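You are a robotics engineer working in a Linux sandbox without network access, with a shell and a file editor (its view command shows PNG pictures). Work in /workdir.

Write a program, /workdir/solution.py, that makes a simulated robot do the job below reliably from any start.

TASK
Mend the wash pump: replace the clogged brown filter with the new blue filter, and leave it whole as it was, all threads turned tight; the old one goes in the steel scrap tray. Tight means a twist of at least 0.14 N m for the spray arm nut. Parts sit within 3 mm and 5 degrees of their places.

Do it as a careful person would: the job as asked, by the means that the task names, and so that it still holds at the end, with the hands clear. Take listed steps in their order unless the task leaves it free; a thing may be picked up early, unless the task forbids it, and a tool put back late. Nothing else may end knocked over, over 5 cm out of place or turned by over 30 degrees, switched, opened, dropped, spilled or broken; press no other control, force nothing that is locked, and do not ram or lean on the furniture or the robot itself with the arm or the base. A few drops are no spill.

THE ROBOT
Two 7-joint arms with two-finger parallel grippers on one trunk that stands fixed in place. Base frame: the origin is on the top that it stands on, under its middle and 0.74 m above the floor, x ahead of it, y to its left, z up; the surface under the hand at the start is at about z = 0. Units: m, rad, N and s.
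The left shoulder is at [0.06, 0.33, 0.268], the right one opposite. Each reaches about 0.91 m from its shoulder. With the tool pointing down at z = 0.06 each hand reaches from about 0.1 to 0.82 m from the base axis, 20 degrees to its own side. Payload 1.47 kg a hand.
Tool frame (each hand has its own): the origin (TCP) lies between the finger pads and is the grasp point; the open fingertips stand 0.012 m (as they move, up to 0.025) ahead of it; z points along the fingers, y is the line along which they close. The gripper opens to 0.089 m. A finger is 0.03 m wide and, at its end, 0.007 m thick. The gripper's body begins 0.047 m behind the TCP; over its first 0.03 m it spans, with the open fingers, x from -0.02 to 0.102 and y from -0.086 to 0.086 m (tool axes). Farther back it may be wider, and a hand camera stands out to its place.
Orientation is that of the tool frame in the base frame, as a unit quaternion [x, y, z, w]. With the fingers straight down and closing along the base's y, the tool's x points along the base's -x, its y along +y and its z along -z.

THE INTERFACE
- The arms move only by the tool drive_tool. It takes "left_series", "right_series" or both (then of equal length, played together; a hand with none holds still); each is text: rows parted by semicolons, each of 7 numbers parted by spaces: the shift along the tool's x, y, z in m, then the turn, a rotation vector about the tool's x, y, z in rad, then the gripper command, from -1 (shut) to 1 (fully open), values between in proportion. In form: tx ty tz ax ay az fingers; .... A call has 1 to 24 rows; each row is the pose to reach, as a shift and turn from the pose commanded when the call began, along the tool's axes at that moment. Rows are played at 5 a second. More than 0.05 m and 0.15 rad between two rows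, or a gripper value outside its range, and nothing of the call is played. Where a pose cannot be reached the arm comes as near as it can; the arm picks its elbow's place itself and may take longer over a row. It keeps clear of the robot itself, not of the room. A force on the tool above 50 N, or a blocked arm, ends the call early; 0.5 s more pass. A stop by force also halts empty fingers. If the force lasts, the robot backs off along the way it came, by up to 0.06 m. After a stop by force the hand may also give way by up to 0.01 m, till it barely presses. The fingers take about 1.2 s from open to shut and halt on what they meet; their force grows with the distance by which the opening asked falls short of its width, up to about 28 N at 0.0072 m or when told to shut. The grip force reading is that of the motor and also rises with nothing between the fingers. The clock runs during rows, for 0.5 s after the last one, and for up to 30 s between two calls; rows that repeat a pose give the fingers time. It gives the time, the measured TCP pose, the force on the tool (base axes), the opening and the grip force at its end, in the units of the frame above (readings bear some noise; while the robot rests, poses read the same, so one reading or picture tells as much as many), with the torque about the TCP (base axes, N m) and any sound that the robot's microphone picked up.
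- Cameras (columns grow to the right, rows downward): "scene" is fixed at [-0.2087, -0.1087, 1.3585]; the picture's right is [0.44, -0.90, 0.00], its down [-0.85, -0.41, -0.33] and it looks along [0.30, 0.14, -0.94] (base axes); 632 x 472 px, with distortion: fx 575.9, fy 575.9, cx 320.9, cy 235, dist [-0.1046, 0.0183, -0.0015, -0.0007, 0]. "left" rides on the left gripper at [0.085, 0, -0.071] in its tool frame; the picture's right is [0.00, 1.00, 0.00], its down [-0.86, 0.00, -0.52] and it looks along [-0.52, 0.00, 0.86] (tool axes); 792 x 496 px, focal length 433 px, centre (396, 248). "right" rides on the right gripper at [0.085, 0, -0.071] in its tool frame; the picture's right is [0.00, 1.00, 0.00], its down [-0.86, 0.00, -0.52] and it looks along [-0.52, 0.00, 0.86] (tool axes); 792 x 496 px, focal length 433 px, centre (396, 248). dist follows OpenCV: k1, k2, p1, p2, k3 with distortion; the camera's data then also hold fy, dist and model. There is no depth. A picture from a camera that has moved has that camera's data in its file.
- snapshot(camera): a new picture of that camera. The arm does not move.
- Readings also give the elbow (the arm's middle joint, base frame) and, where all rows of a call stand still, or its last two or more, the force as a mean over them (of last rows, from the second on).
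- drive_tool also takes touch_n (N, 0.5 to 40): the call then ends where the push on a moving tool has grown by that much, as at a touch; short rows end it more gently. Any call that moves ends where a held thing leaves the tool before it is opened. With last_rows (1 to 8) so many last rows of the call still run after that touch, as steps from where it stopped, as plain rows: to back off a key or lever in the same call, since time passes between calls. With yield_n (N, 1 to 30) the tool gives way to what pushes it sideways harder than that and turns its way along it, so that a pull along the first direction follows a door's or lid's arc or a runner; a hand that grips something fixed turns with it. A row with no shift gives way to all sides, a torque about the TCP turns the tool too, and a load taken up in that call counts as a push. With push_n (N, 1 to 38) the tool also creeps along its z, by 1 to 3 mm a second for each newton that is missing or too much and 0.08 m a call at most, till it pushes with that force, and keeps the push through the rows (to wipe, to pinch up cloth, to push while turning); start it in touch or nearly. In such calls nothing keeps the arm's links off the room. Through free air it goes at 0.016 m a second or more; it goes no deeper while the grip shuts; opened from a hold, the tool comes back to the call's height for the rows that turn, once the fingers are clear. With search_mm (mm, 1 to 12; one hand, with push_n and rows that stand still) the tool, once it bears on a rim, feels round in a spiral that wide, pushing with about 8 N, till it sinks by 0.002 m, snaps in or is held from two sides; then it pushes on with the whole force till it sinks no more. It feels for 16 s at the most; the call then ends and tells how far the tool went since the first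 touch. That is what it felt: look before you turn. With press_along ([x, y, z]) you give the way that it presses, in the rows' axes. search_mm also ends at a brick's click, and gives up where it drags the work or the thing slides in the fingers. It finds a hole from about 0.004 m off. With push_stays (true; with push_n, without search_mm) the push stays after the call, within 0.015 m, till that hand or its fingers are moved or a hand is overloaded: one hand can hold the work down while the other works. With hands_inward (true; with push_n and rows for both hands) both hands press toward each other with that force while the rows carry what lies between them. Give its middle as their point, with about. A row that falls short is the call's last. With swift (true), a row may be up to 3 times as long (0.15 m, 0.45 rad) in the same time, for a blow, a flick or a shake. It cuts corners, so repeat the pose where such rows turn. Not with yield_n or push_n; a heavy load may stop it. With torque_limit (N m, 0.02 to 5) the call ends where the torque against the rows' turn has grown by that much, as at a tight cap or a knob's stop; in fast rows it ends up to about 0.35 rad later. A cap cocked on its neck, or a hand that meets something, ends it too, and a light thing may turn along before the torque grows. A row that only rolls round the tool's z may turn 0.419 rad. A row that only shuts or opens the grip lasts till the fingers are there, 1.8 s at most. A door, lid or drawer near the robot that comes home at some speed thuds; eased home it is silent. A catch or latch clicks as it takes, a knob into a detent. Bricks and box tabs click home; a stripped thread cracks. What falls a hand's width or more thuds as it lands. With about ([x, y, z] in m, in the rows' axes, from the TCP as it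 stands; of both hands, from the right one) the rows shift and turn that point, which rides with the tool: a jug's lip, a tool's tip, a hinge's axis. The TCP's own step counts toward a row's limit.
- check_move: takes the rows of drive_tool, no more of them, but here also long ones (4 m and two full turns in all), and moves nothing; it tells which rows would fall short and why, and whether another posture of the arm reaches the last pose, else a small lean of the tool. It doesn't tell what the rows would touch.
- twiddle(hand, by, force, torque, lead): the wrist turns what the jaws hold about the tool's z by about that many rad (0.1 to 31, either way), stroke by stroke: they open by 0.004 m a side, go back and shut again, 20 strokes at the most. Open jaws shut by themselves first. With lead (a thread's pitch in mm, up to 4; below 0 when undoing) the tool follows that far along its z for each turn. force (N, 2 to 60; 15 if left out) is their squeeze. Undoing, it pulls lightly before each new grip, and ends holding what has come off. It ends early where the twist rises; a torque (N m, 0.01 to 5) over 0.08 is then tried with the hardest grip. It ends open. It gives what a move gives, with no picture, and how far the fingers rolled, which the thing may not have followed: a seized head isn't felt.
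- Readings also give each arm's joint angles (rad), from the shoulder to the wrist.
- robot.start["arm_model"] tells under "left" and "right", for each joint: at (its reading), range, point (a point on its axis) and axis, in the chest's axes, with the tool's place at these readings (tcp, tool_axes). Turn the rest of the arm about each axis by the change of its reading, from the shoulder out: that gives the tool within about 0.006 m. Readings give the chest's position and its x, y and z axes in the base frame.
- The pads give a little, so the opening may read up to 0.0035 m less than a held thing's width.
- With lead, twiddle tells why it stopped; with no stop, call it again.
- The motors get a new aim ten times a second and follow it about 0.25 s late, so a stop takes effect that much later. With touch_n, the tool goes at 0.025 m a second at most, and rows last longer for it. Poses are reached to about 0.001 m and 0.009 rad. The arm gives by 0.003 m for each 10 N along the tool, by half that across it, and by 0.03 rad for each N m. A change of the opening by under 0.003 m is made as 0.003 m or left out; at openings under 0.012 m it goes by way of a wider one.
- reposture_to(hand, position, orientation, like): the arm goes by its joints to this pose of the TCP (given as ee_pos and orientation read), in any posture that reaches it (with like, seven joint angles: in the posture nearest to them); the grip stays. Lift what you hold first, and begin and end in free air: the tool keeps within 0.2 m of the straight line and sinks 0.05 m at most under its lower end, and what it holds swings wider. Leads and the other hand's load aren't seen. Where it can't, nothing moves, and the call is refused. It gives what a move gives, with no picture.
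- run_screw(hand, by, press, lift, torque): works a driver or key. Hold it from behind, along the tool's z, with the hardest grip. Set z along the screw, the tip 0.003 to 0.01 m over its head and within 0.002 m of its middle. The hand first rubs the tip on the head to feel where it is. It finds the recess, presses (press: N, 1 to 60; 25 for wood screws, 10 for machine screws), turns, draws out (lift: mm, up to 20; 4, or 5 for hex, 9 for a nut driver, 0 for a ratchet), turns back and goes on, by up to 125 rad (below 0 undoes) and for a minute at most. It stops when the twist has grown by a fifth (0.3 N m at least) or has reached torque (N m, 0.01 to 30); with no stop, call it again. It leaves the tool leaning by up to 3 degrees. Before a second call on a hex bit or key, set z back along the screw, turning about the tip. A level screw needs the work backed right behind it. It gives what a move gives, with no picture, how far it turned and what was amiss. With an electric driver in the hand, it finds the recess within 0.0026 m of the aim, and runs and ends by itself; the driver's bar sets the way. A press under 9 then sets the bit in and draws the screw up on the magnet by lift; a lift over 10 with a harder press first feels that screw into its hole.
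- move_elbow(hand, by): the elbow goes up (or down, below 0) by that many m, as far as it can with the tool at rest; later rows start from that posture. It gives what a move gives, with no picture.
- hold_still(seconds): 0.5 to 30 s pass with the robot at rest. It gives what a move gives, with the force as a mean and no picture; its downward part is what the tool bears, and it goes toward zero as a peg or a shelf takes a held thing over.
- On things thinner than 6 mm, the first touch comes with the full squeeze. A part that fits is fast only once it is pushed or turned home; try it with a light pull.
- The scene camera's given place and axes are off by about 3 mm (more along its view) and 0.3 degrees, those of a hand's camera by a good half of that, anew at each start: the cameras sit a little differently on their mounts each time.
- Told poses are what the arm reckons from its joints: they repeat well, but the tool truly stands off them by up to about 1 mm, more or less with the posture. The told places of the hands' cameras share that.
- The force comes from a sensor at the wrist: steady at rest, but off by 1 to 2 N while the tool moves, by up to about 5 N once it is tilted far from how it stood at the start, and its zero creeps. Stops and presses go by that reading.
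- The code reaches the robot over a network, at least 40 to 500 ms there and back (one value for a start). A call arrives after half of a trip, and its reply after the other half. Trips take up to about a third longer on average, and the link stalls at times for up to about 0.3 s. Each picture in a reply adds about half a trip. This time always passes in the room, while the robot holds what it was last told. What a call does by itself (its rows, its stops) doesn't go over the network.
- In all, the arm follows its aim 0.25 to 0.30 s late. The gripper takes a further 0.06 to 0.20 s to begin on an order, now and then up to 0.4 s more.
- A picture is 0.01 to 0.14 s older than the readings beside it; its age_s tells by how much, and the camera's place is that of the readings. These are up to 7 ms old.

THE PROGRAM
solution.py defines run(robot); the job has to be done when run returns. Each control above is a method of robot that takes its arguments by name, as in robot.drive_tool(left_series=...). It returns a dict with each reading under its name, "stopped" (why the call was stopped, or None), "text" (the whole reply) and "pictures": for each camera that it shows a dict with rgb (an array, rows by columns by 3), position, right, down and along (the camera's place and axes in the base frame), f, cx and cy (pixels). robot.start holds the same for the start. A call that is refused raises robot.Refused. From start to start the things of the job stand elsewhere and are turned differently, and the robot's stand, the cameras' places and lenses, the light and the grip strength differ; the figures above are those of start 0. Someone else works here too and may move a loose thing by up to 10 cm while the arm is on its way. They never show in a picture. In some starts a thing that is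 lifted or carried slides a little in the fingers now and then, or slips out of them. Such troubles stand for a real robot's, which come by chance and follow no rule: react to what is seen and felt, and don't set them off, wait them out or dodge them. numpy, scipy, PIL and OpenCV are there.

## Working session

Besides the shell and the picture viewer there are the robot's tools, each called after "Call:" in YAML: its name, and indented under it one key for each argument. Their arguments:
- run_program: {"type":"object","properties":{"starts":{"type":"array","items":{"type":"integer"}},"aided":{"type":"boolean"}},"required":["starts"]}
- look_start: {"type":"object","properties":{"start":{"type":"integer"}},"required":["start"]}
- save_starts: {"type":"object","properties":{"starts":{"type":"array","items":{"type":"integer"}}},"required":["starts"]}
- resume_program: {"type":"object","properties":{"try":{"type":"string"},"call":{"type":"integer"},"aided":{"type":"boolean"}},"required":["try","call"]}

Start 0 reads:
clock: 0.0
left_ee_pos: [0.4083, 0.4412, 0.3084]
left_orientation: [0.0, 1.0, 0.0, 0.0]
left_ft_force: [0.0, 0.0, 0.0]
left_wrist_torque: [0.0, 0.0, 0.0]
left_gripper_width: 0.0887
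left_gripper_force: 0.0
left_joint angles: [-0.705, -0.41, 0.326, 2.187, 0.131, 1.347, 2.709]
left_elbow: [0.0169, 0.271, 0.557]
right_ee_pos: [0.4581, 0.0645, 0.272]
right_orientation: [0.0, 1.0, 0.0, 0.0]
right_ft_force: [0.0, 0.0, 0.0]
right_wrist_torque: [0.0, 0.0, 0.0]
right_gripper_width: 0.0887
right_gripper_force: 0.1
right_joint angles: [0.71, 0.29, 0.084, 1.548, -0.024, 1.306, -2.344]
right_elbow: [0.1591, -0.2392, 0.5339]
chest position: [-0.0001, 0.0, 0.2678]
chest axes: [[1.0, 0.0, 0.0], [0.0, 1.0, 0.0], [0.0, 0.0, 1.0]]
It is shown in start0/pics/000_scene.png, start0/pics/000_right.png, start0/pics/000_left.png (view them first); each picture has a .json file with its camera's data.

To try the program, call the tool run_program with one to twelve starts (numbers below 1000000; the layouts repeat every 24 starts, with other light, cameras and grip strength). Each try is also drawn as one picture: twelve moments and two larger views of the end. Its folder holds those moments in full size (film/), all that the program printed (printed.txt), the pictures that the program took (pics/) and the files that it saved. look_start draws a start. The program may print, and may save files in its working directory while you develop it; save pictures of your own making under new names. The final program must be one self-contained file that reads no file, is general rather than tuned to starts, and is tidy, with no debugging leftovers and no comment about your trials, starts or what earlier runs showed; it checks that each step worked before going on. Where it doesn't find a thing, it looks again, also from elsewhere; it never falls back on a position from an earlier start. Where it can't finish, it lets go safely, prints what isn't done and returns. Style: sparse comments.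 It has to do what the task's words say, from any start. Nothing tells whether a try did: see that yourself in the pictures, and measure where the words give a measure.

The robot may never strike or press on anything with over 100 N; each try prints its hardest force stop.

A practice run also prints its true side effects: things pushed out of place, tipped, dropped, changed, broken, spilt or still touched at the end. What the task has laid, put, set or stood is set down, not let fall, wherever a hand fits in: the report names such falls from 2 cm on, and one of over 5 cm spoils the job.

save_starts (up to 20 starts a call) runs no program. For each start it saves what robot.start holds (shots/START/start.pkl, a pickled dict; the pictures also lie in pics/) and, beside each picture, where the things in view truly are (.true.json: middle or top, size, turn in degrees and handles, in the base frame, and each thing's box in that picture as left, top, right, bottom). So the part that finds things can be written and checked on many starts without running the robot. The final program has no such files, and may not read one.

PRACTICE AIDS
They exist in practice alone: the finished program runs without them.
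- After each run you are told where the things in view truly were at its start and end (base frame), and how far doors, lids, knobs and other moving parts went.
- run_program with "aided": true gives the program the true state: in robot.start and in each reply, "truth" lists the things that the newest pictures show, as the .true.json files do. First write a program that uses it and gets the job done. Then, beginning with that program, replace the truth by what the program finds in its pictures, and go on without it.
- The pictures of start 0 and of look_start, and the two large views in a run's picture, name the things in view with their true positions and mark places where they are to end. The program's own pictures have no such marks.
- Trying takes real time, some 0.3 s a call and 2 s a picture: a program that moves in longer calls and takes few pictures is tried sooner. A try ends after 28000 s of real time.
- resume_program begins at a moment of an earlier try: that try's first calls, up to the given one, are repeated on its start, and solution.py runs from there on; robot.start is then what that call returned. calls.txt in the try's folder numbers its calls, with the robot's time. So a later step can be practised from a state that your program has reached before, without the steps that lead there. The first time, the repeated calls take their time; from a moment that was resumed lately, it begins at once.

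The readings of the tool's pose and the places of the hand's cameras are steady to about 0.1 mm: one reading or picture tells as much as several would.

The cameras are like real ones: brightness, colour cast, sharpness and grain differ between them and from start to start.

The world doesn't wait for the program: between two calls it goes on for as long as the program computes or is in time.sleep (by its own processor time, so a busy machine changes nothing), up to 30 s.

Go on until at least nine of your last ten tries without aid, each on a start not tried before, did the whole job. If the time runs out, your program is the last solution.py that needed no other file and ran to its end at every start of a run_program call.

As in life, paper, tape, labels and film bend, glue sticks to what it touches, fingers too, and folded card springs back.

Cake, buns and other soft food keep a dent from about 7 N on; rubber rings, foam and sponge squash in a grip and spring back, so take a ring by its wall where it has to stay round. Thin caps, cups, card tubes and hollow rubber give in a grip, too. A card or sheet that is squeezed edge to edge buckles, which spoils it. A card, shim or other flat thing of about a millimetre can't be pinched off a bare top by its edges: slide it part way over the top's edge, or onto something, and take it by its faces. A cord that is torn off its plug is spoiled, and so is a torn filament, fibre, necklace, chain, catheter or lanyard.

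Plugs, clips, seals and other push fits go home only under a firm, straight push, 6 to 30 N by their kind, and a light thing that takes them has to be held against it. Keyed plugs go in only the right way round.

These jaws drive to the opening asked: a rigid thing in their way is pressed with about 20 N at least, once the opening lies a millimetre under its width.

```bash
cd /workdir; ls -laR . | head -50; cat start0/pics/*.json
```

```text
.:
total 16
drwxr-xr-x  4 agent agent 4096 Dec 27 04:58 .
drwxr-xr-x 22 root  root  4096 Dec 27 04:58 ..
drwxr-xr-x  2 agent agent 4096 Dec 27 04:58 pics
drwxr-xr-x  3 agent agent 4096 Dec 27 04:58 start0

./pics:
total 8
drwxr-xr-x 2 agent agent 4096 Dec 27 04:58 .
drwxr-xr-x 4 agent agent 4096 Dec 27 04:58 ..

./start0:
total 12
drwxr-xr-x 3 agent agent 4096 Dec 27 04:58 .
drwxr-xr-x 4 agent agent 4096 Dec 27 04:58 ..
drwxr-xr-x 2 agent agent 4096 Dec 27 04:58 pics

./start0/pics:
total 1440
drwxr-xr-x 2 agent agent   4096 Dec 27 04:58 .
drwxr-xr-x 3 agent agent   4096 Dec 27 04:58 ..
-rw-r--r-- 1 agent agent    197 Jan  1  1970 000_left.json
-rw-r--r-- 1 agent agent 431791 Jan  1  1970 000_left.png
-rw-r--r-- 1 agent agent    197 Jan  1  1970 000_right.json
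-rw-r--r-- 1 agent agent 533851 Jan  1  1970 000_right.png
-rw-r--r-- 1 agent agent    280 Jan  1  1970 000_scene.json
-rw-r--r-- 1 agent agent 482136 Jan  1  1970 000_scene.png
{"position": [0.3238, 0.4406, 0.3789], "right": [0.0002, 1.0, -0.0001], "down": [0.8554, -0.0001, 0.5179], "along": [0.5179, -0.0002, -0.8554], "f": 433.0, "cx": 396.0, "cy": 248.0, "age_s": 0.085}{"position": [0.3727, 0.0645, 0.3437], "right": [0.0006, 1.0, -0.0006], "down": [0.8556, -0.0003, 0.5177], "along": [0.5177, -0.0009, -0.8556], "f": 433.0, "cx": 396.0, "cy": 248.0, "age_s": 0.107}{"position": [-0.2087, -0.1087, 1.3585], "right": [0.4356, -0.9001, 0.0], "down": [-0.8491, -0.4109, -0.3321], "along": [0.2989, 0.1446, -0.9433], "f": 575.9, "cx": 320.9, "cy": 235.0, "fy": 575.9, "dist": [-0.1046, 0.0183, -0.0015, -0.0007, 0], "model": "radial", "age_s": 0.109}
```

View /workdir/start0/pics/000_scene.png

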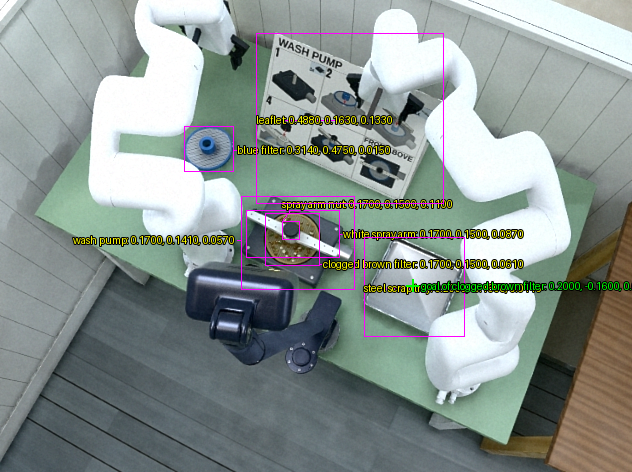

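View /workdir/start0/pics/000_right.png

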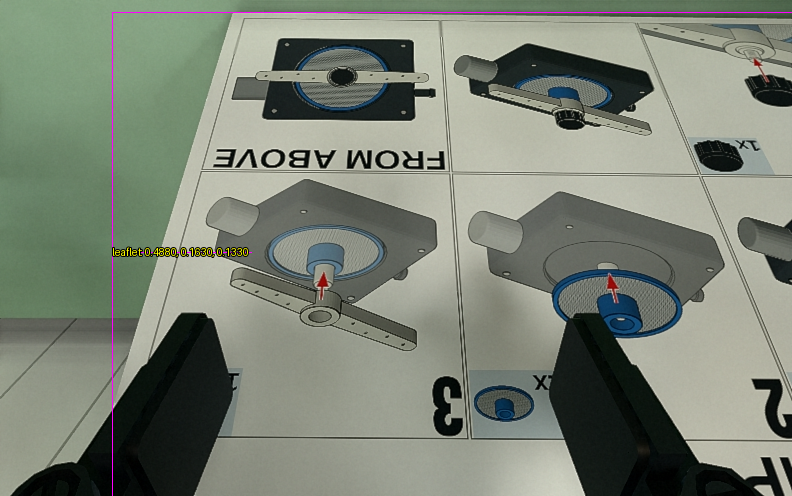

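View /workdir/start0/pics/000_left.png

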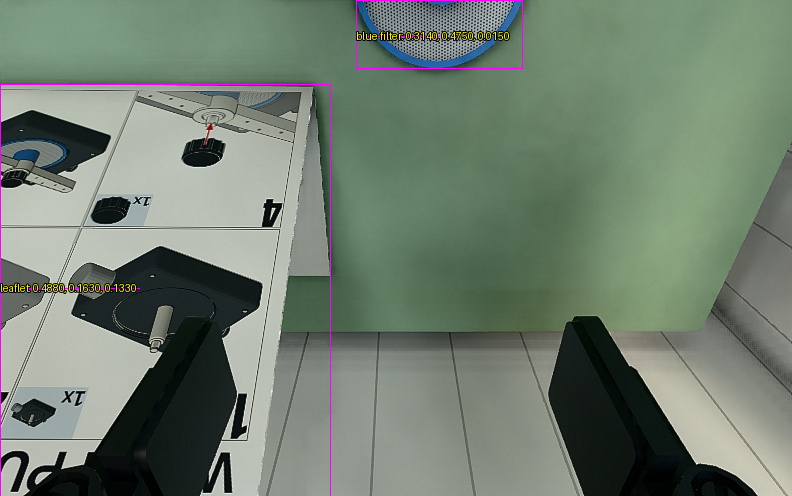

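Call:
save_starts:
  starts: [0,1,2,3,4,5,6,7,8,9,10,11,12,13,14,15,16,17,18,19]

```text
shots/0: start.pkl, pics/000_scene.true.json, pics/000_right.true.json, pics/000_left.true.json
shots/1: start.pkl, pics/000_scene.true.json, pics/000_right.true.json, pics/000_left.true.json
shots/2: start.pkl, pics/000_scene.true.json, pics/000_right.true.json, pics/000_left.true.json
shots/3: start.pkl, pics/000_scene.true.json, pics/000_right.true.json, pics/000_left.true.json
shots/4: start.pkl, pics/000_scene.true.json, pics/000_right.true.json, pics/000_left.true.json
shots/5: start.pkl, pics/000_scene.true.json, pics/000_right.true.json, pics/000_left.true.json
shots/6: start.pkl, pics/000_scene.true.json, pics/000_right.true.json, pics/000_left.true.json
shots/7: start.pkl, pics/000_scene.true.json, pics/000_right.true.json, pics/000_left.true.json
shots/8: start.pkl, pics/000_scene.true.json, pics/000_right.true.json, pics/000_left.true.json
shots/9: start.pkl, pics/000_scene.true.json, pics/000_right.true.json, pics/000_left.true.json
shots/10: start.pkl, pics/000_scene.true.json, pics/000_right.true.json, pics/000_left.true.json
shots/11: start.pkl, pics/000_scene.true.json, pics/000_right.true.json, pics/000_left.true.json
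shots/12: start.pkl, pics/000_scene.true.json, pics/000_right.true.json, pics/000_left.true.json
shots/13: start.pkl, pics/000_scene.true.json, pics/000_right.true.json, pics/000_left.true.json
shots/14: start.pkl, pics/000_scene.true.json, pics/000_right.true.json, pics/000_left.true.json
shots/15: start.pkl, pics/000_scene.true.json, pics/000_right.true.json, pics/000_left.true.json
shots/16: start.pkl, pics/000_scene.true.json, pics/000_right.true.json, pics/000_left.true.json
shots/17: start.pkl, pics/000_scene.true.json, pics/000_right.true.json, pics/000_left.true.json
shots/18: start.pkl, pics/000_scene.true.json, pics/000_right.true.json, pics/000_left.true.json
shots/19: start.pkl, pics/000_scene.true.json, pics/000_right.true.json, pics/000_left.true.json
```

```bash
cd /workdir; ls -R shots | head -40; nproc; free -g; python3 -V; python3 -c "import cv2, scipy, numpy; print(cv2.__version__, scipy.__version__, numpy.__version__)"; pip list 2>/dev/null
```

```text
shots:
0
1
10
11
12
13
14
15
16
17
18
19
2
3
4
5
6
7
8
9

shots/0:
pics
start.pkl

shots/0/pics:
000_left.json
000_left.png
000_left.true.json
000_right.json
000_right.png
000_right.true.json
000_scene.json
000_scene.png
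000_scene.true.json

shots/1:
pics
start.pkl
2
               total        used        free      shared  buff/cache   available
Mem:               3           0           3           0           0           3
Swap:              0           0           0
Python 3.13.15
4.12.0 1.16.1 2.3.5
```

```bash
cd /workdir; cat shots/0/pics/000_scene.true.json; echo; python3 -c "
import pickle
d=pickle.load(open('shots/0/start.pkl','rb'))
for k,v in d.items():
    if k=='pictures':
        for c,p in v.items(): print(c,{a:(b if a!='rgb' else b.shape) for a,b in p.items()})
    else: print(k,':',v)
"
```

```text
{"time_s": 0.0, "things": [{"name": "blue filter", "centre": [0.314, 0.475, 0.015], "size": [0.13, 0.13, 0.03], "yaw": 3.0, "tilt": 0, "foot_top_z": [0.0, 0.03], "box": [184, 126, 233, 171]}, {"name": "white spray arm", "centre": [0.17, 0.15, 0.087], "size": [0.24, 0.042, 0.022], "yaw": -90.0, "tilt": 0, "foot_top_z": [0.076, 0.098], "box": [246, 210, 339, 257]}, {"name": "spray arm nut", "centre": [0.17, 0.15, 0.11], "size": [0.038, 0.038, 0.02], "yaw": -90.0, "tilt": 0, "foot_top_z": [0.1, 0.12], "box": [282, 221, 299, 239]}, {"name": "clogged brown filter", "centre": [0.17, 0.15, 0.061], "size": [0.13, 0.13, 0.03], "yaw": -90.0, "tilt": 0, "foot_top_z": [0.046, 0.076], "box": [265, 213, 319, 265]}, {"name": "pump scrap", "top": [0.2, -0.16, 0.004], "size": [0.184, 0.184], "yaw": -90.0}, {"name": "leaflet", "centre": [0.488, 0.163, 0.133], "size": [0.42, 0.193, 0.265], "yaw": -91.0, "tilt": 0, "foot_top_z": [0.0, 0.265], "box": [256, 33, 443, 203]}, {"name": "wash pump", "centre": [0.17, 0.141, 0.057], "size": [0.273, 0.164, 0.113], "yaw": -90.0, "tilt": 0, "foot_top_z": [0.0, 0.113], "box": [241, 196, 354, 289]}, {"name": "steel scrap tray", "centre": [0.2, -0.16, 0.011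], "size": [0.19, 0.19, 0.022], "yaw": -90.0, "tilt": 0, "foot_top_z": [0.0, 0.022], "box": [364, 237, 464, 336]}]}
stopped : None
text : clock: 0.0
left_ee_pos: [0.4083, 0.4412, 0.3084]
left_orientation: [0.0, 1.0, 0.0, 0.0]
left_ft_force: [0.0, 0.0, 0.0]
left_wrist_torque: [0.0, 0.0, 0.0]
left_gripper_width: 0.0887
left_gripper_force: 0.0
left_joint angles: [-0.705, -0.41, 0.326, 2.187, 0.131, 1.347, 2.709]
left_elbow: [0.0169, 0.271, 0.557]
right_ee_pos: [0.4581, 0.0645, 0.272]
right_orientation: [0.0, 1.0, 0.0, 0.0]
right_ft_force: [0.0, 0.0, 0.0]
right_wrist_torque: [0.0, 0.0, 0.0]
right_gripper_width: 0.0887
right_gripper_force: 0.1
right_joint angles: [0.71, 0.29, 0.084, 1.548, -0.024, 1.306, -2.344]
right_elbow: [0.1591, -0.2392, 0.5339]
chest position: [-0.0001, 0.0, 0.2678]
chest axes: [[1.0, 0.0, 0.0], [0.0, 1.0, 0.0], [0.0, 0.0, 1.0]]
clock : 0.0
left_ee_pos : [0.4083, 0.4412, 0.3084]
left_orientation : [0.0, 1.0, 0.0, 0.0]
left_ft_force : [0.0, 0.0, 0.0]
left_wrist_torque : [0.0, 0.0, 0.0]
left_gripper_width : 0.0887
left_gripper_force : 0.0
left_joint angles : [-0.705, -0.41, 0.326, 2.187, 0.131, 1.347, 2.709]
left_elbow : [0.0169, 0.271, 0.557]
right_ee_pos : [0.4581, 0.0645, 0.272]
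right_orientation : [0.0, 1.0, 0.0, 0.0]
right_ft_force : [0.0, 0.0, 0.0]
right_wrist_torque : [0.0, 0.0, 0.0]
right_gripper_width : 0.0887
right_gripper_force : 0.1
right_joint angles : [0.71, 0.29, 0.084, 1.548, -0.024, 1.306, -2.344]
right_elbow : [0.1591, -0.2392, 0.5339]
chest position : [-0.0001, 0.0, 0.2678]
chest axes : [[1.0, 0.0, 0.0], [0.0, 1.0, 0.0], [0.0, 0.0, 1.0]]
scene {'position': array([-0.2087, -0.1087,  1.3585]), 'right': array([ 0.4356, -0.9001,  0.    ]), 'down': array([-0.8491, -0.4109, -0.3321]), 'along': array([ 0.2989,  0.1446, -0.9433]), 'f': 575.9, 'cx': 320.9, 'cy': 235.0, 'fy': 575.9, 'dist': array([-0.1046,  0.0183, -0.0015, -0.0007,  0.    ]), 'model': 'radial', 'age_s': 0.109, 'rgb': (472, 632, 3)}
right {'position': array([0.3727, 0.0645, 0.3437]), 'right': array([ 6.e-04,  1.e+00, -6.e-04]), 'down': array([ 8.556e-01, -3.000e-04,  5.177e-01]), 'along': array([ 0.5177, -0.0009, -0.8556]), 'f': 433.0, 'cx': 396.0, 'cy': 248.0, 'age_s': 0.107, 'rgb': (496, 792, 3)}
left {'position': array([0.3238, 0.4406, 0.3789]), 'right': array([ 2.e-04,  1.e+00, -1.e-04]), 'down': array([ 8.554e-01, -1.000e-04,  5.179e-01]), 'along': array([ 5.179e-01, -2.000e-04, -8.554e-01]), 'f': 433.0, 'cx': 396.0, 'cy': 248.0, 'age_s': 0.085, 'rgb': (496, 792, 3)}
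arm_model : {'left': {'at': [-0.70546, -0.40998, 0.32673, 2.18742, 0.13177, 1.3467, 2.70805], 'range': [[-3.05433, 3.05433], [-2.02458, 2.05949], [-3.05433, 3.05433], [-0.05236, 3.15905], [-3.05433, 3.05433], [-1.65806, 3.10669], [-3.05433, 3.05433]], 'point': [[0.06, 0.33, 0.0], [0.06, 0.33, 0.0], [-0.0289, 0.2543, 0.2688], [0.0167, 0.271, 0.2886], [0.3395, 0.4093, 0.2873], [0.3395, 0.4093, 0.2873], [0.4085, 0.4412, 0.1903]], 'axis': [[0.0, 0.0, -1.0], [-0.6484, 0.7613, 0.0], [0.3035, 0.2584, -0.9171], [-0.39, 0.9119, 0.1279], [-0.8847, -0.4096, 0.2224], [-0.4202, 0.9074, -0.0002], [0.0002, 0.0003, 1.0]], 'slides': [False, False, False, False, False, False, False], 'tcp': [0.4084, 0.4411, 0.0405], 'tool_axes': [[-1.0, -0.0002, 0.0002], [-0.0002, 1.0, -0.0003], [-0.0002, -0.0003, -1.0]]}, 'right': {'at': [0.70965, 0.28972, 0.0843, 1.54741, -0.02496, 1.30603, -2.34398], 'range': [[-3.05433, 3.05433], [-2.02458, 2.05949], [-3.05433, 3.05433], [-0.05236, 3.15905], [-3.05433, 3.05433], [-1.65806, 3.10669], [-3.05433, 3.05433]], 'point': [[0.06, -0.33, 0.0], [0.06, -0.33, 0.0], [0.1235, -0.2755, 0.2808], [0.1586, -0.2394, 0.2659], [0.4052, 0.0101, 0.2509], [0.4052, 0.0101, 0.2509], [0.4583, 0.0645, 0.1539]], 'axis': [[0.0, 0.0, 1.0], [-0.6516, 0.7586, 0.0], [0.2167, 0.1861, 0.9583], [-0.7105, 0.7033, 0.024], [0.6744, 0.6903, -0.2621], [-0.7153, 0.6988, -0.0001], [-0.0003, -0.0004, -1.0]], 'slides': [False, False, False, False, False, False, False], 'tcp': [0.4582, 0.0644, 0.0041], 'tool_axes': [[-1.0, 0.0005, 0.0003], [0.0005, 1.0, -0.0004], [-0.0003, -0.0004, -1.0]]}}
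```

Call:
save_starts:
  starts: [20,21,22,23]

```text
shots/20: start.pkl, pics/000_scene.true.json, pics/000_right.true.json, pics/000_left.true.json
shots/21: start.pkl, pics/000_scene.true.json, pics/000_right.true.json, pics/000_left.true.json
shots/22: start.pkl, pics/000_scene.true.json, pics/000_right.true.json, pics/000_left.true.json
shots/23: start.pkl, pics/000_scene.true.json, pics/000_right.true.json, pics/000_left.true.json
```

```bash
cd /workdir; python3 -c "
import json,pickle,cv2,numpy as np
ims=[]
for s in range(24):
    t=json.load(open(f'shots/{s}/pics/000_scene.true.json'))
    d=pickle.load(open(f'shots/{s}/start.pkl','rb'))
    print(s,'L',d['left_ee_pos'],'R',d['right_ee_pos'],'chest',d['chest position'], 'sh',d['arm_model']['left']['point'][0], 'cam',d['pictures']['scene']['position'])
    for th in sorted(t['things'],key=lambda a:a['name']):
        print('    ',th['name'],th.get('centre',th.get('top')),th['size'],th['yaw'],th.get('foot_top_z'))
    im=d['pictures']['scene']['rgb'][:,:,::-1].copy()
    cv2.putText(im,str(s),(10,30),0,1,(0,0,255),2)
    ims.append(cv2.resize(im,(632,472)))
for k in range(4):
    g=np.vstack([np.hstack(ims[k*6+r*3:k*6+r*3+3]) for r in range(2)])
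    cv2.imwrite(f'pics/grid{k}.png',g)
"
```

```text
0 L [0.4083, 0.4412, 0.3084] R [0.4581, 0.0645, 0.272] chest [-0.0001, 0.0, 0.2678] sh [0.06, 0.33, 0.0] cam [-0.2087 -0.1087  1.3585]
     blue filter [0.314, 0.475, 0.015] [0.13, 0.13, 0.03] 3.0 [0.0, 0.03]
     clogged brown filter [0.17, 0.15, 0.061] [0.13, 0.13, 0.03] -90.0 [0.046, 0.076]
     leaflet [0.488, 0.163, 0.133] [0.42, 0.193, 0.265] -91.0 [0.0, 0.265]
     pump scrap [0.2, -0.16, 0.004] [0.184, 0.184] -90.0 None
     spray arm nut [0.17, 0.15, 0.11] [0.038, 0.038, 0.02] -90.0 [0.1, 0.12]
     steel scrap tray [0.2, -0.16, 0.011] [0.19, 0.19, 0.022] -90.0 [0.0, 0.022]
     wash pump [0.17, 0.141, 0.057] [0.273, 0.164, 0.113] -90.0 [0.0, 0.113]
     white spray arm [0.17, 0.15, 0.087] [0.24, 0.042, 0.022] -90.0 [0.076, 0.098]
1 L [0.4184, 0.4855, 0.2856] R [0.4614, 0.0396, 0.3455] chest [0.0002, -0.0001, 0.268] sh [0.06, 0.33, 0.0] cam [-0.1573  0.0965  1.0396]
     blue filter [0.143, 0.475, 0.015] [0.13, 0.13, 0.03] 95.0 [0.0, 0.03]
     clogged brown filter [0.17, 0.15, 0.061] [0.13, 0.13, 0.03] -90.0 [0.046, 0.076]
     leaflet [0.475, 0.137, 0.133] [0.42, 0.193, 0.265] -90.0 [0.0, 0.265]
     pump scrap [0.2, -0.16, 0.004] [0.184, 0.184] -90.0 None
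     spray arm nut [0.17, 0.15, 0.11] [0.038, 0.038, 0.02] -90.0 [0.1, 0.12]
     wash pump [0.17, 0.141, 0.057] [0.273, 0.164, 0.113] -90.0 [0.0, 0.113]
     white spray arm [0.17, 0.15, 0.087] [0.24, 0.042, 0.022] -90.0 [0.076, 0.098]
2 L [0.3493, 0.5373, 0.3777] R [0.3845, 0.075, 0.3537] chest [0.0, 0.0, 0.2681] sh [0.06, 0.33, 0.0] cam [-0.0766 -0.0615  1.0572]
     blue filter [0.324, 0.421, 0.015] [0.13, 0.13, 0.03] 3.0 [0.0, 0.03]
     clogged brown filter [0.17, 0.15, 0.061] [0.13, 0.13, 0.03] -90.0 [0.046, 0.076]
     leaflet [0.497, 0.098, 0.133] [0.42, 0.193, 0.265] -100.0 [0.0, 0.265]
     pump scrap [0.2, -0.16, 0.004] [0.184, 0.184] -90.0 None
     spray arm nut [0.17, 0.15, 0.11] [0.038, 0.038, 0.02] -90.0 [0.1, 0.12]
     wash pump [0.17, 0.141, 0.057] [0.273, 0.164, 0.113] -90.0 [0.0, 0.113]
     white spray arm [0.17, 0.15, 0.087] [0.24, 0.042, 0.022] -90.0 [0.076, 0.098]
3 L [0.3706, 0.5229, 0.3571] R [0.3882, 0.0481, 0.3018] chest [0.0001, -0.0001, 0.2678] sh [0.06, 0.33, 0.0] cam [-0.0836 -0.0178  1.074 ]
     blue filter [0.218, 0.409, 0.015] [0.13, 0.13, 0.03] 82.0 [0.0, 0.03]
     clogged brown filter [0.17, 0.15, 0.061] [0.13, 0.13, 0.03] -90.0 [0.046, 0.076]
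     leaflet [0.464, 0.213, 0.133] [0.42, 0.193, 0.265] -86.0 [0.0, 0.265]
     pump scrap [0.2, -0.16, 0.004] [0.184, 0.184] -90.0 None
     spray arm nut [0.17, 0.15, 0.11] [0.038, 0.038, 0.02] -90.0 [0.1, 0.12]
     steel scrap tray [0.2, -0.16, 0.011] [0.19, 0.19, 0.022] -90.0 [0.0, 0.022]
     wash pump [0.17, 0.141, 0.057] [0.273, 0.164, 0.113] -90.0 [0.0, 0.113]
     white spray arm [0.17, 0.15, 0.087] [0.24, 0.042, 0.022] -90.0 [0.076, 0.098]
4 L [0.375, 0.494, 0.3259] R [0.3845, 0.0719, 0.3674] chest [-0.0, -0.0002, 0.268] sh [0.06, 0.33, 0.0] cam [-0.0458  0.0716  1.1108]
     blue filter [0.151, 0.542, 0.015] [0.13, 0.13, 0.03] 107.0 [0.0, 0.03]
     clogged brown filter [0.17, 0.15, 0.061] [0.13, 0.13, 0.03] -90.0 [0.046, 0.076]
     leaflet [0.475, 0.251, 0.133] [0.42, 0.193, 0.265] -73.0 [0.0, 0.265]
     pump scrap [0.2, -0.16, 0.004] [0.184, 0.184] -90.0 None
     spray arm nut [0.17, 0.15, 0.11] [0.038, 0.038, 0.02] -90.0 [0.1, 0.12]
     wash pump [0.17, 0.141, 0.057] [0.273, 0.164, 0.113] -90.0 [0.0, 0.113]
     white spray arm [0.17, 0.15, 0.087] [0.24, 0.042, 0.022] -90.0 [0.076, 0.098]
5 L [0.3938, 0.4306, 0.2998] R [0.4628, 0.0086, 0.3213] chest [-0.0, -0.0, 0.2682] sh [0.06, 0.33, 0.0] cam [ 0.0029 -0.1744  1.0069]
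     blue filter [0.226, 0.411, 0.015] [0.13, 0.13, 0.03] -23.0 [0.0, 0.03]
     clogged brown filter [0.17, 0.15, 0.061] [0.13, 0.13, 0.03] -90.0 [0.046, 0.076]
     leaflet [0.517, 0.105, 0.133] [0.42, 0.193, 0.265] -85.0 [0.0, 0.265]
     pump scrap [0.2, -0.16, 0.004] [0.184, 0.184] -90.0 None
     spray arm nut [0.17, 0.15, 0.11] [0.038, 0.038, 0.02] -90.0 [0.1, 0.12]
     steel scrap tray [0.2, -0.16, 0.011] [0.19, 0.19, 0.022] -90.0 [0.0, 0.022]
     wash pump [0.17, 0.141, 0.057] [0.273, 0.164, 0.113] -90.0 [0.0, 0.113]
     white spray arm [0.17, 0.15, 0.087] [0.24, 0.042, 0.022] -90.0 [0.076, 0.098]
6 L [0.3756, 0.4078, 0.3462] R [0.3853, 0.0652, 0.3334] chest [0.0, -0.0001, 0.2682] sh [0.06, 0.33, 0.0] cam [-0.0588  0.0474  1.0381]
     blue filter [0.231, 0.382, 0.015] [0.13, 0.13, 0.03] -83.0 [0.0, 0.03]
     clogged brown filter [0.17, 0.15, 0.061] [0.13, 0.13, 0.03] -90.0 [0.046, 0.076]
     leaflet [0.475, 0.121, 0.133] [0.42, 0.193, 0.265] -102.0 [0.0, 0.265]
     pump scrap [0.2, -0.16, 0.004] [0.184, 0.184] -90.0 None
     spray arm nut [0.17, 0.15, 0.11] [0.038, 0.038, 0.02] -90.0 [0.1, 0.12]
     steel scrap tray [0.2, -0.16, 0.011] [0.19, 0.19, 0.022] -90.0 [0.0, 0.022]
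     wash pump [0.17, 0.141, 0.057] [0.273, 0.164, 0.113] -90.0 [0.0, 0.113]
     white spray arm [0.17, 0.15, 0.087] [0.24, 0.042, 0.022] -90.0 [0.076, 0.098]
7 L [0.3422, 0.4799, 0.3798] R [0.3871, 0.0565, 0.2882] chest [0.0001, 0.0001, 0.2679] sh [0.06, 0.33, 0.0] cam [-0.234  -0.2489  0.8959]
     blue filter [0.279, 0.452, 0.015] [0.13, 0.13, 0.03] 147.0 [0.0, 0.03]
     clogged brown filter [0.17, 0.15, 0.061] [0.13, 0.13, 0.03] -90.0 [0.046, 0.076]
     leaflet [0.512, 0.044, 0.133] [0.42, 0.193, 0.265] -101.0 [0.0, 0.265]
     pump scrap [0.2, -0.16, 0.004] [0.184, 0.184] -90.0 None
     spray arm nut [0.17, 0.15, 0.11] [0.038, 0.038, 0.02] -90.0 [0.1, 0.12]
     steel scrap tray [0.2, -0.16, 0.011] [0.19, 0.19, 0.022] -90.0 [0.0, 0.022]
     wash pump [0.17, 0.141, 0.057] [0.273, 0.164, 0.113] -90.0 [0.0, 0.113]
     white spray arm [0.17, 0.15, 0.087] [0.24, 0.042, 0.022] -90.0 [0.076, 0.098]
8 L [0.3265, 0.5028, 0.3797] R [0.5342, 0.0004, 0.2873] chest [-0.0002, -0.0, 0.2678] sh [0.06, 0.33, 0.0] cam [-0.1025  0.0087  0.7839]
     blue filter [0.213, 0.396, 0.015] [0.13, 0.13, 0.03] 138.0 [0.0, 0.03]
     clogged brown filter [0.17, 0.15, 0.061] [0.13, 0.13, 0.03] -90.0 [0.046, 0.076]
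     leaflet [0.474, 0.016, 0.133] [0.42, 0.193, 0.265] -84.0 [0.0, 0.265]
     pump scrap [0.2, -0.16, 0.004] [0.184, 0.184] -90.0 None
     spray arm nut [0.17, 0.15, 0.11] [0.038, 0.038, 0.02] -90.0 [0.1, 0.12]
     white spray arm [0.17, 0.15, 0.087] [0.24, 0.042, 0.022] -90.0 [0.076, 0.098]
9 L [0.391, 0.5083, 0.3369] R [0.3186, 0.0293, 0.3678] chest [0.0001, -0.0, 0.2678] sh [0.06, 0.33, 0.0] cam [-0.1071  0.0232  0.7836]
     clogged brown filter [0.17, 0.15, 0.061] [0.13, 0.13, 0.03] -90.0 [0.046, 0.076]
     leaflet [0.47, 0.153, 0.133] [0.42, 0.193, 0.265] -80.0 [0.0, 0.265]
     pump scrap [0.2, -0.16, 0.004] [0.184, 0.184] -90.0 None
     spray arm nut [0.17, 0.15, 0.11] [0.038, 0.038, 0.02] -90.0 [0.1, 0.12]
     steel scrap tray [0.2, -0.16, 0.011] [0.19, 0.19, 0.022] -90.0 [0.0, 0.022]
     wash pump [0.17, 0.141, 0.057] [0.273, 0.164, 0.113] -90.0 [0.0, 0.113]
     white spray arm [0.17, 0.15, 0.087] [0.24, 0.042, 0.022] -90.0 [0.076, 0.098]
10 L [0.3674, 0.5247, 0.35] R [0.3883, 0.0511, 0.2811] chest [0.0001, -0.0001, 0.2682] sh [0.06, 0.33, 0.0] cam [-0.3969  0.0809  1.3871]
     blue filter [0.072, 0.5, 0.015] [0.13, 0.13, 0.03] 124.0 [0.0, 0.03]
     clogged brown filter [0.17, 0.15, 0.061] [0.13, 0.13, 0.03] -90.0 [0.046, 0.076]
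     leaflet [0.49, 0.133, 0.133] [0.42, 0.193, 0.265] -94.0 [0.0, 0.265]
     spray arm nut [0.17, 0.15, 0.11] [0.038, 0.038, 0.02] -90.0 [0.1, 0.12]
     steel scrap tray [0.2, -0.16, 0.011] [0.19, 0.19, 0.022] -90.0 [0.0, 0.022]
     wash pump [0.17, 0.141, 0.057] [0.273, 0.164, 0.113] -90.0 [0.0, 0.113]
     white spray arm [0.17, 0.15, 0.087] [0.24, 0.042, 0.022] -90.0 [0.076, 0.098]
11 L [0.3515, 0.5359, 0.3804] R [0.4622, 0.028, 0.2815] chest [0.0001, -0.0002, 0.268] sh [0.06, 0.33, 0.0] cam [-0.1043  0.0216  0.7852]
     blue filter [0.271, 0.491, 0.015] [0.13, 0.13, 0.03] 14.0 [0.0, 0.03]
     clogged brown filter [0.17, 0.15, 0.061] [0.13, 0.13, 0.03] -90.0 [0.046, 0.076]
     leaflet [0.492, 0.066, 0.133] [0.42, 0.193, 0.265] -80.0 [0.0, 0.265]
     pump scrap [0.2, -0.16, 0.004] [0.184, 0.184] -90.0 None
     spray arm nut [0.17, 0.15, 0.11] [0.038, 0.038, 0.02] -90.0 [0.1, 0.12]
     steel scrap tray [0.2, -0.16, 0.011] [0.19, 0.19, 0.022] -90.0 [0.0, 0.022]
     wash pump [0.17, 0.141, 0.057] [0.273, 0.164, 0.113] -90.0 [0.0, 0.113]
     white spray arm [0.17, 0.15, 0.087] [0.24, 0.042, 0.022] -90.0 [0.076, 0.098]
12 L [0.4209, 0.4411, 0.3611] R [0.3159, 0.053, 0.3731] chest [-0.0, 0.0001, 0.268] sh [0.06, 0.33, 0.0] cam [-0.615  -0.6304  0.8191]
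     blue filter [0.216, 0.391, 0.015] [0.13, 0.13, 0.03] 18.0 [0.0, 0.03]
     clogged brown filter [0.17, 0.15, 0.061] [0.13, 0.13, 0.03] -90.0 [0.046, 0.076]
     leaflet [0.509, 0.074, 0.133] [0.42, 0.193, 0.265] -91.0 [0.0, 0.265]
     spray arm nut [0.17, 0.15, 0.11] [0.038, 0.038, 0.02] -90.0 [0.1, 0.12]
     steel scrap tray [0.2, -0.16, 0.011] [0.19, 0.19, 0.022] -90.0 [0.0, 0.022]
     wash pump [0.17, 0.141, 0.057] [0.273, 0.164, 0.113] -90.0 [0.0, 0.113]
     white spray arm [0.17, 0.15, 0.087] [0.24, 0.042, 0.022] -90.0 [0.076, 0.098]
13 L [0.4187, 0.4855, 0.3144] R [0.4606, 0.0408, 0.3442] chest [-0.0, 0.0001, 0.268] sh [0.06, 0.33, 0.0] cam [0.0051 0.0103 1.0677]
     blue filter [0.318, 0.453, 0.015] [0.13, 0.13, 0.03] 163.0 [0.0, 0.03]
     clogged brown filter [0.17, 0.15, 0.061] [0.13, 0.13, 0.03] -90.0 [0.046, 0.076]
     leaflet [0.541, 0.148, 0.133] [0.42, 0.193, 0.265] -93.0 [0.0, 0.265]
     pump scrap [0.2, -0.16, 0.004] [0.184, 0.184] -90.0 None
     spray arm nut [0.17, 0.15, 0.11] [0.038, 0.038, 0.02] -90.0 [0.1, 0.12]
     wash pump [0.17, 0.141, 0.057] [0.273, 0.164, 0.113] -90.0 [0.0, 0.113]
     white spray arm [0.17, 0.15, 0.087] [0.24, 0.042, 0.022] -90.0 [0.076, 0.098]
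14 L [0.3911, 0.5156, 0.3011] R [0.4621, 0.0141, 0.2855] chest [-0.0001, 0.0001, 0.2681] sh [0.06, 0.33, 0.0] cam [-0.0237 -0.1483  1.0189]
     blue filter [0.247, 0.406, 0.015] [0.13, 0.13, 0.03] -23.0 [0.0, 0.03]
     clogged brown filter [0.17, 0.15, 0.061] [0.13, 0.13, 0.03] -90.0 [0.046, 0.076]
     leaflet [0.459, 0.042, 0.133] [0.42, 0.193, 0.265] -83.0 [0.0, 0.265]
     pump scrap [0.2, -0.16, 0.004] [0.184, 0.184] -90.0 None
     spray arm nut [0.17, 0.15, 0.11] [0.038, 0.038, 0.02] -90.0 [0.1, 0.12]
     steel scrap tray [0.2, -0.16, 0.011] [0.19, 0.19, 0.022] -90.0 [0.0, 0.022]
     wash pump [0.17, 0.141, 0.057] [0.273, 0.164, 0.113] -90.0 [0.0, 0.113]
     white spray arm [0.17, 0.15, 0.087] [0.24, 0.042, 0.022] -90.0 [0.076, 0.098]
15 L [0.3471, 0.4403, 0.3683] R [0.4628, 0.0098, 0.3681] chest [0.0, 0.0002, 0.2681] sh [0.06, 0.33, 0.0] cam [-0.0408 -0.0611  1.0378]
     blue filter [0.225, 0.438, 0.015] [0.13, 0.13, 0.03] 66.0 [0.0, 0.03]
     clogged brown filter [0.17, 0.15, 0.061] [0.13, 0.13, 0.03] -90.0 [0.046, 0.076]
     leaflet [0.478, 0.136, 0.133] [0.42, 0.193, 0.265] -80.0 [0.0, 0.265]
     pump scrap [0.2, -0.16, 0.004] [0.184, 0.184] -90.0 None
     spray arm nut [0.17, 0.15, 0.11] [0.038, 0.038, 0.02] -90.0 [0.1, 0.12]
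     white spray arm [0.17, 0.15, 0.087] [0.24, 0.042, 0.022] -90.0 [0.076, 0.098]
16 L [0.3683, 0.5023, 0.3035] R [0.462, 0.0301, 0.3454] chest [-0.0, -0.0, 0.2682] sh [0.06, 0.33, 0.0] cam [-0.4643 -0.4302  0.4627]
     blue filter [0.223, 0.521, 0.015] [0.13, 0.13, 0.03] -130.0 [0.0, 0.03]
     clogged brown filter [0.17, 0.15, 0.061] [0.13, 0.13, 0.03] -90.0 [0.046, 0.076]
     leaflet [0.424, 0.029, 0.133] [0.42, 0.193, 0.265] -93.0 [0.0, 0.265]
     pump scrap [0.2, -0.16, 0.004] [0.184, 0.184] -90.0 None
     spray arm nut [0.17, 0.15, 0.11] [0.038, 0.038, 0.02] -90.0 [0.1, 0.12]
     wash pump [0.17, 0.141, 0.057] [0.273, 0.164, 0.113] -90.0 [0.0, 0.113]
     white spray arm [0.17, 0.15, 0.087] [0.24, 0.042, 0.022] -90.0 [0.076, 0.098]
17 L [0.3768, 0.5291, 0.38] R [0.318, 0.0415, 0.3794] chest [0.0002, 0.0001, 0.268] sh [0.06, 0.33, 0.0] cam [-0.0597  0.1298  1.0882]
     blue filter [0.279, 0.425, 0.015] [0.13, 0.13, 0.03] -139.0 [0.0, 0.03]
     clogged brown filter [0.17, 0.15, 0.061] [0.13, 0.13, 0.03] -90.0 [0.046, 0.076]
     leaflet [0.525, 0.273, 0.133] [0.42, 0.193, 0.265] -83.0 [0.0, 0.265]
     pump scrap [0.2, -0.16, 0.004] [0.184, 0.184] -90.0 None
     spray arm nut [0.17, 0.15, 0.11] [0.038, 0.038, 0.02] -90.0 [0.1, 0.12]
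     steel scrap tray [0.2, -0.16, 0.011] [0.19, 0.19, 0.022] -90.0 [0.0, 0.022]
     wash pump [0.17, 0.141, 0.057] [0.273, 0.164, 0.113] -90.0 [0.0, 0.113]
     white spray arm [0.17, 0.15, 0.087] [0.24, 0.042, 0.022] -90.0 [0.076, 0.098]
18 L [0.3392, 0.4245, 0.3684] R [0.3181, 0.0382, 0.3656] chest [0.0001, 0.0, 0.268] sh [0.06, 0.33, 0.0] cam [-0.1233 -0.0059  1.0391]
     blue filter [0.301, 0.419, 0.015] [0.13, 0.13, 0.03] 8.0 [0.0, 0.03]
     clogged brown filter [0.17, 0.15, 0.061] [0.13, 0.13, 0.03] -90.0 [0.046, 0.076]
     leaflet [0.45, 0.06, 0.133] [0.42, 0.193, 0.265] -96.0 [0.0, 0.265]
     pump scrap [0.2, -0.16, 0.004] [0.184, 0.184] -90.0 None
     spray arm nut [0.17, 0.15, 0.11] [0.038, 0.038, 0.02] -90.0 [0.1, 0.12]
     steel scrap tray [0.2, -0.16, 0.011] [0.19, 0.19, 0.022] -90.0 [0.0, 0.022]
     wash pump [0.17, 0.141, 0.057] [0.273, 0.164, 0.113] -90.0 [0.0, 0.113]
     white spray arm [0.17, 0.15, 0.087] [0.24, 0.042, 0.022] -90.0 [0.076, 0.098]
19 L [0.4572, 0.4775, 0.2925] R [0.3888, 0.0475, 0.3113] chest [0.0002, -0.0002, 0.2678] sh [0.06, 0.33, 0.0] cam [-0.0019 -0.0411  1.0677]
     blue filter [0.205, 0.473, 0.015] [0.13, 0.13, 0.03] -125.0 [0.0, 0.03]
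     clogged brown filter [0.17, 0.15, 0.061] [0.13, 0.13, 0.03] -90.0 [0.046, 0.076]
     leaflet [0.534, 0.093, 0.133] [0.42, 0.193, 0.265] -87.0 [0.0, 0.265]
     pump scrap [0.2, -0.16, 0.004] [0.184, 0.184] -90.0 None
     spray arm nut [0.17, 0.15, 0.11] [0.038, 0.038, 0.02] -90.0 [0.1, 0.12]
     steel scrap tray [0.2, -0.16, 0.011] [0.19, 0.19, 0.022] -90.0 [0.0, 0.022]
     wash pump [0.17, 0.141, 0.057] [0.273, 0.164, 0.113] -90.0 [0.0, 0.113]
     white spray arm [0.17, 0.15, 0.087] [0.24, 0.042, 0.022] -90.0 [0.076, 0.098]
20 L [0.4035, 0.4976, 0.2858] R [0.4617, 0.026, 0.3074] chest [0.0001, 0.0001, 0.268] sh [0.06, 0.33, 0.0] cam [-0.1659  0.1015  1.0419]
     blue filter [0.163, 0.484, 0.015] [0.13, 0.13, 0.03] 123.0 [0.0, 0.03]
     clogged brown filter [0.17, 0.15, 0.061] [0.13, 0.13, 0.03] -90.0 [0.046, 0.076]
     leaflet [0.447, 0.041, 0.133] [0.42, 0.193, 0.265] -93.0 [0.0, 0.265]
     pump scrap [0.2, -0.16, 0.004] [0.184, 0.184] -90.0 None
     spray arm nut [0.17, 0.15, 0.11] [0.038, 0.038, 0.02] -90.0 [0.1, 0.12]
     steel scrap tray [0.2, -0.16, 0.011] [0.19, 0.19, 0.022] -90.0 [0.0, 0.022]
     wash pump [0.17, 0.141, 0.057] [0.273, 0.164, 0.113] -90.0 [0.0, 0.113]
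     white spray arm [0.17, 0.15, 0.087] [0.24, 0.042, 0.022] -90.0 [0.076, 0.098]
21 L [0.3639, 0.3893, 0.3101] R [0.4618, 0.0264, 0.282] chest [-0.0001, 0.0, 0.268] sh [0.06, 0.33, 0.0] cam [-0.1236  0.0367  1.0098]
     blue filter [0.294, 0.394, 0.015] [0.13, 0.13, 0.03] 69.0 [0.0, 0.03]
     clogged brown filter [0.17, 0.15, 0.061] [0.13, 0.13, 0.03] -90.0 [0.046, 0.076]
     leaflet [0.52, 0.093, 0.133] [0.42, 0.193, 0.265] -86.0 [0.0, 0.265]
     pump scrap [0.2, -0.16, 0.004] [0.184, 0.184] -90.0 None
     spray arm nut [0.17, 0.15, 0.11] [0.038, 0.038, 0.02] -90.0 [0.1, 0.12]
     steel scrap tray [0.2, -0.16, 0.011] [0.19, 0.19, 0.022] -90.0 [0.0, 0.022]
     wash pump [0.17, 0.141, 0.057] [0.273, 0.164, 0.113] -90.0 [0.0, 0.113]
     white spray arm [0.17, 0.15, 0.087] [0.24, 0.042, 0.022] -90.0 [0.076, 0.098]
22 L [0.3134, 0.4658, 0.3799] R [0.3914, 0.0168, 0.3684] chest [0.0, 0.0, 0.268] sh [0.06, 0.33, 0.0] cam [-0.1005  0.0189  0.7876]
     blue filter [0.181, 0.473, 0.015] [0.13, 0.13, 0.03] -147.0 [0.0, 0.03]
     clogged brown filter [0.17, 0.15, 0.061] [0.13, 0.13, 0.03] -90.0 [0.046, 0.076]
     leaflet [0.436, 0.254, 0.133] [0.42, 0.193, 0.265] -77.0 [0.0, 0.265]
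     pump scrap [0.2, -0.16, 0.004] [0.184, 0.184] -90.0 None
     spray arm nut [0.17, 0.15, 0.11] [0.038, 0.038, 0.02] -90.0 [0.1, 0.12]
     steel scrap tray [0.2, -0.16, 0.011] [0.19, 0.19, 0.022] -90.0 [0.0, 0.022]
     wash pump [0.17, 0.141, 0.057] [0.273, 0.164, 0.113] -90.0 [0.0, 0.113]
     white spray arm [0.17, 0.15, 0.087] [0.24, 0.042, 0.022] -90.0 [0.076, 0.098]
23 L [0.4187, 0.4921, 0.3346] R [0.3878, 0.0549, 0.298] chest [-0.0, -0.0001, 0.2681] sh [0.06, 0.33, 0.0] cam [-5.0000e-04  1.5800e-01  1.0804e+00]
     blue filter [0.295, 0.428, 0.015] [0.13, 0.13, 0.03] -53.0 [0.0, 0.03]
     clogged brown filter [0.17, 0.15, 0.061] [0.13, 0.13, 0.03] -90.0 [0.046, 0.076]
     leaflet [0.523, 0.196, 0.133] [0.42, 0.193, 0.265] -96.0 [0.0, 0.265]
     pump scrap [0.2, -0.16, 0.004] [0.184, 0.184] -90.0 None
     spray arm nut [0.17, 0.15, 0.11] [0.038, 0.038, 0.02] -90.0 [0.1, 0.12]
     steel scrap tray [0.2, -0.16, 0.011] [0.19, 0.19, 0.022] -90.0 [0.0, 0.022]
     wash pump [0.17, 0.141, 0.057] [0.273, 0.164, 0.113] -90.0 [0.0, 0.113]
     white spray arm [0.17, 0.15, 0.087] [0.24, 0.042, 0.022] -90.0 [0.076, 0.098]
```

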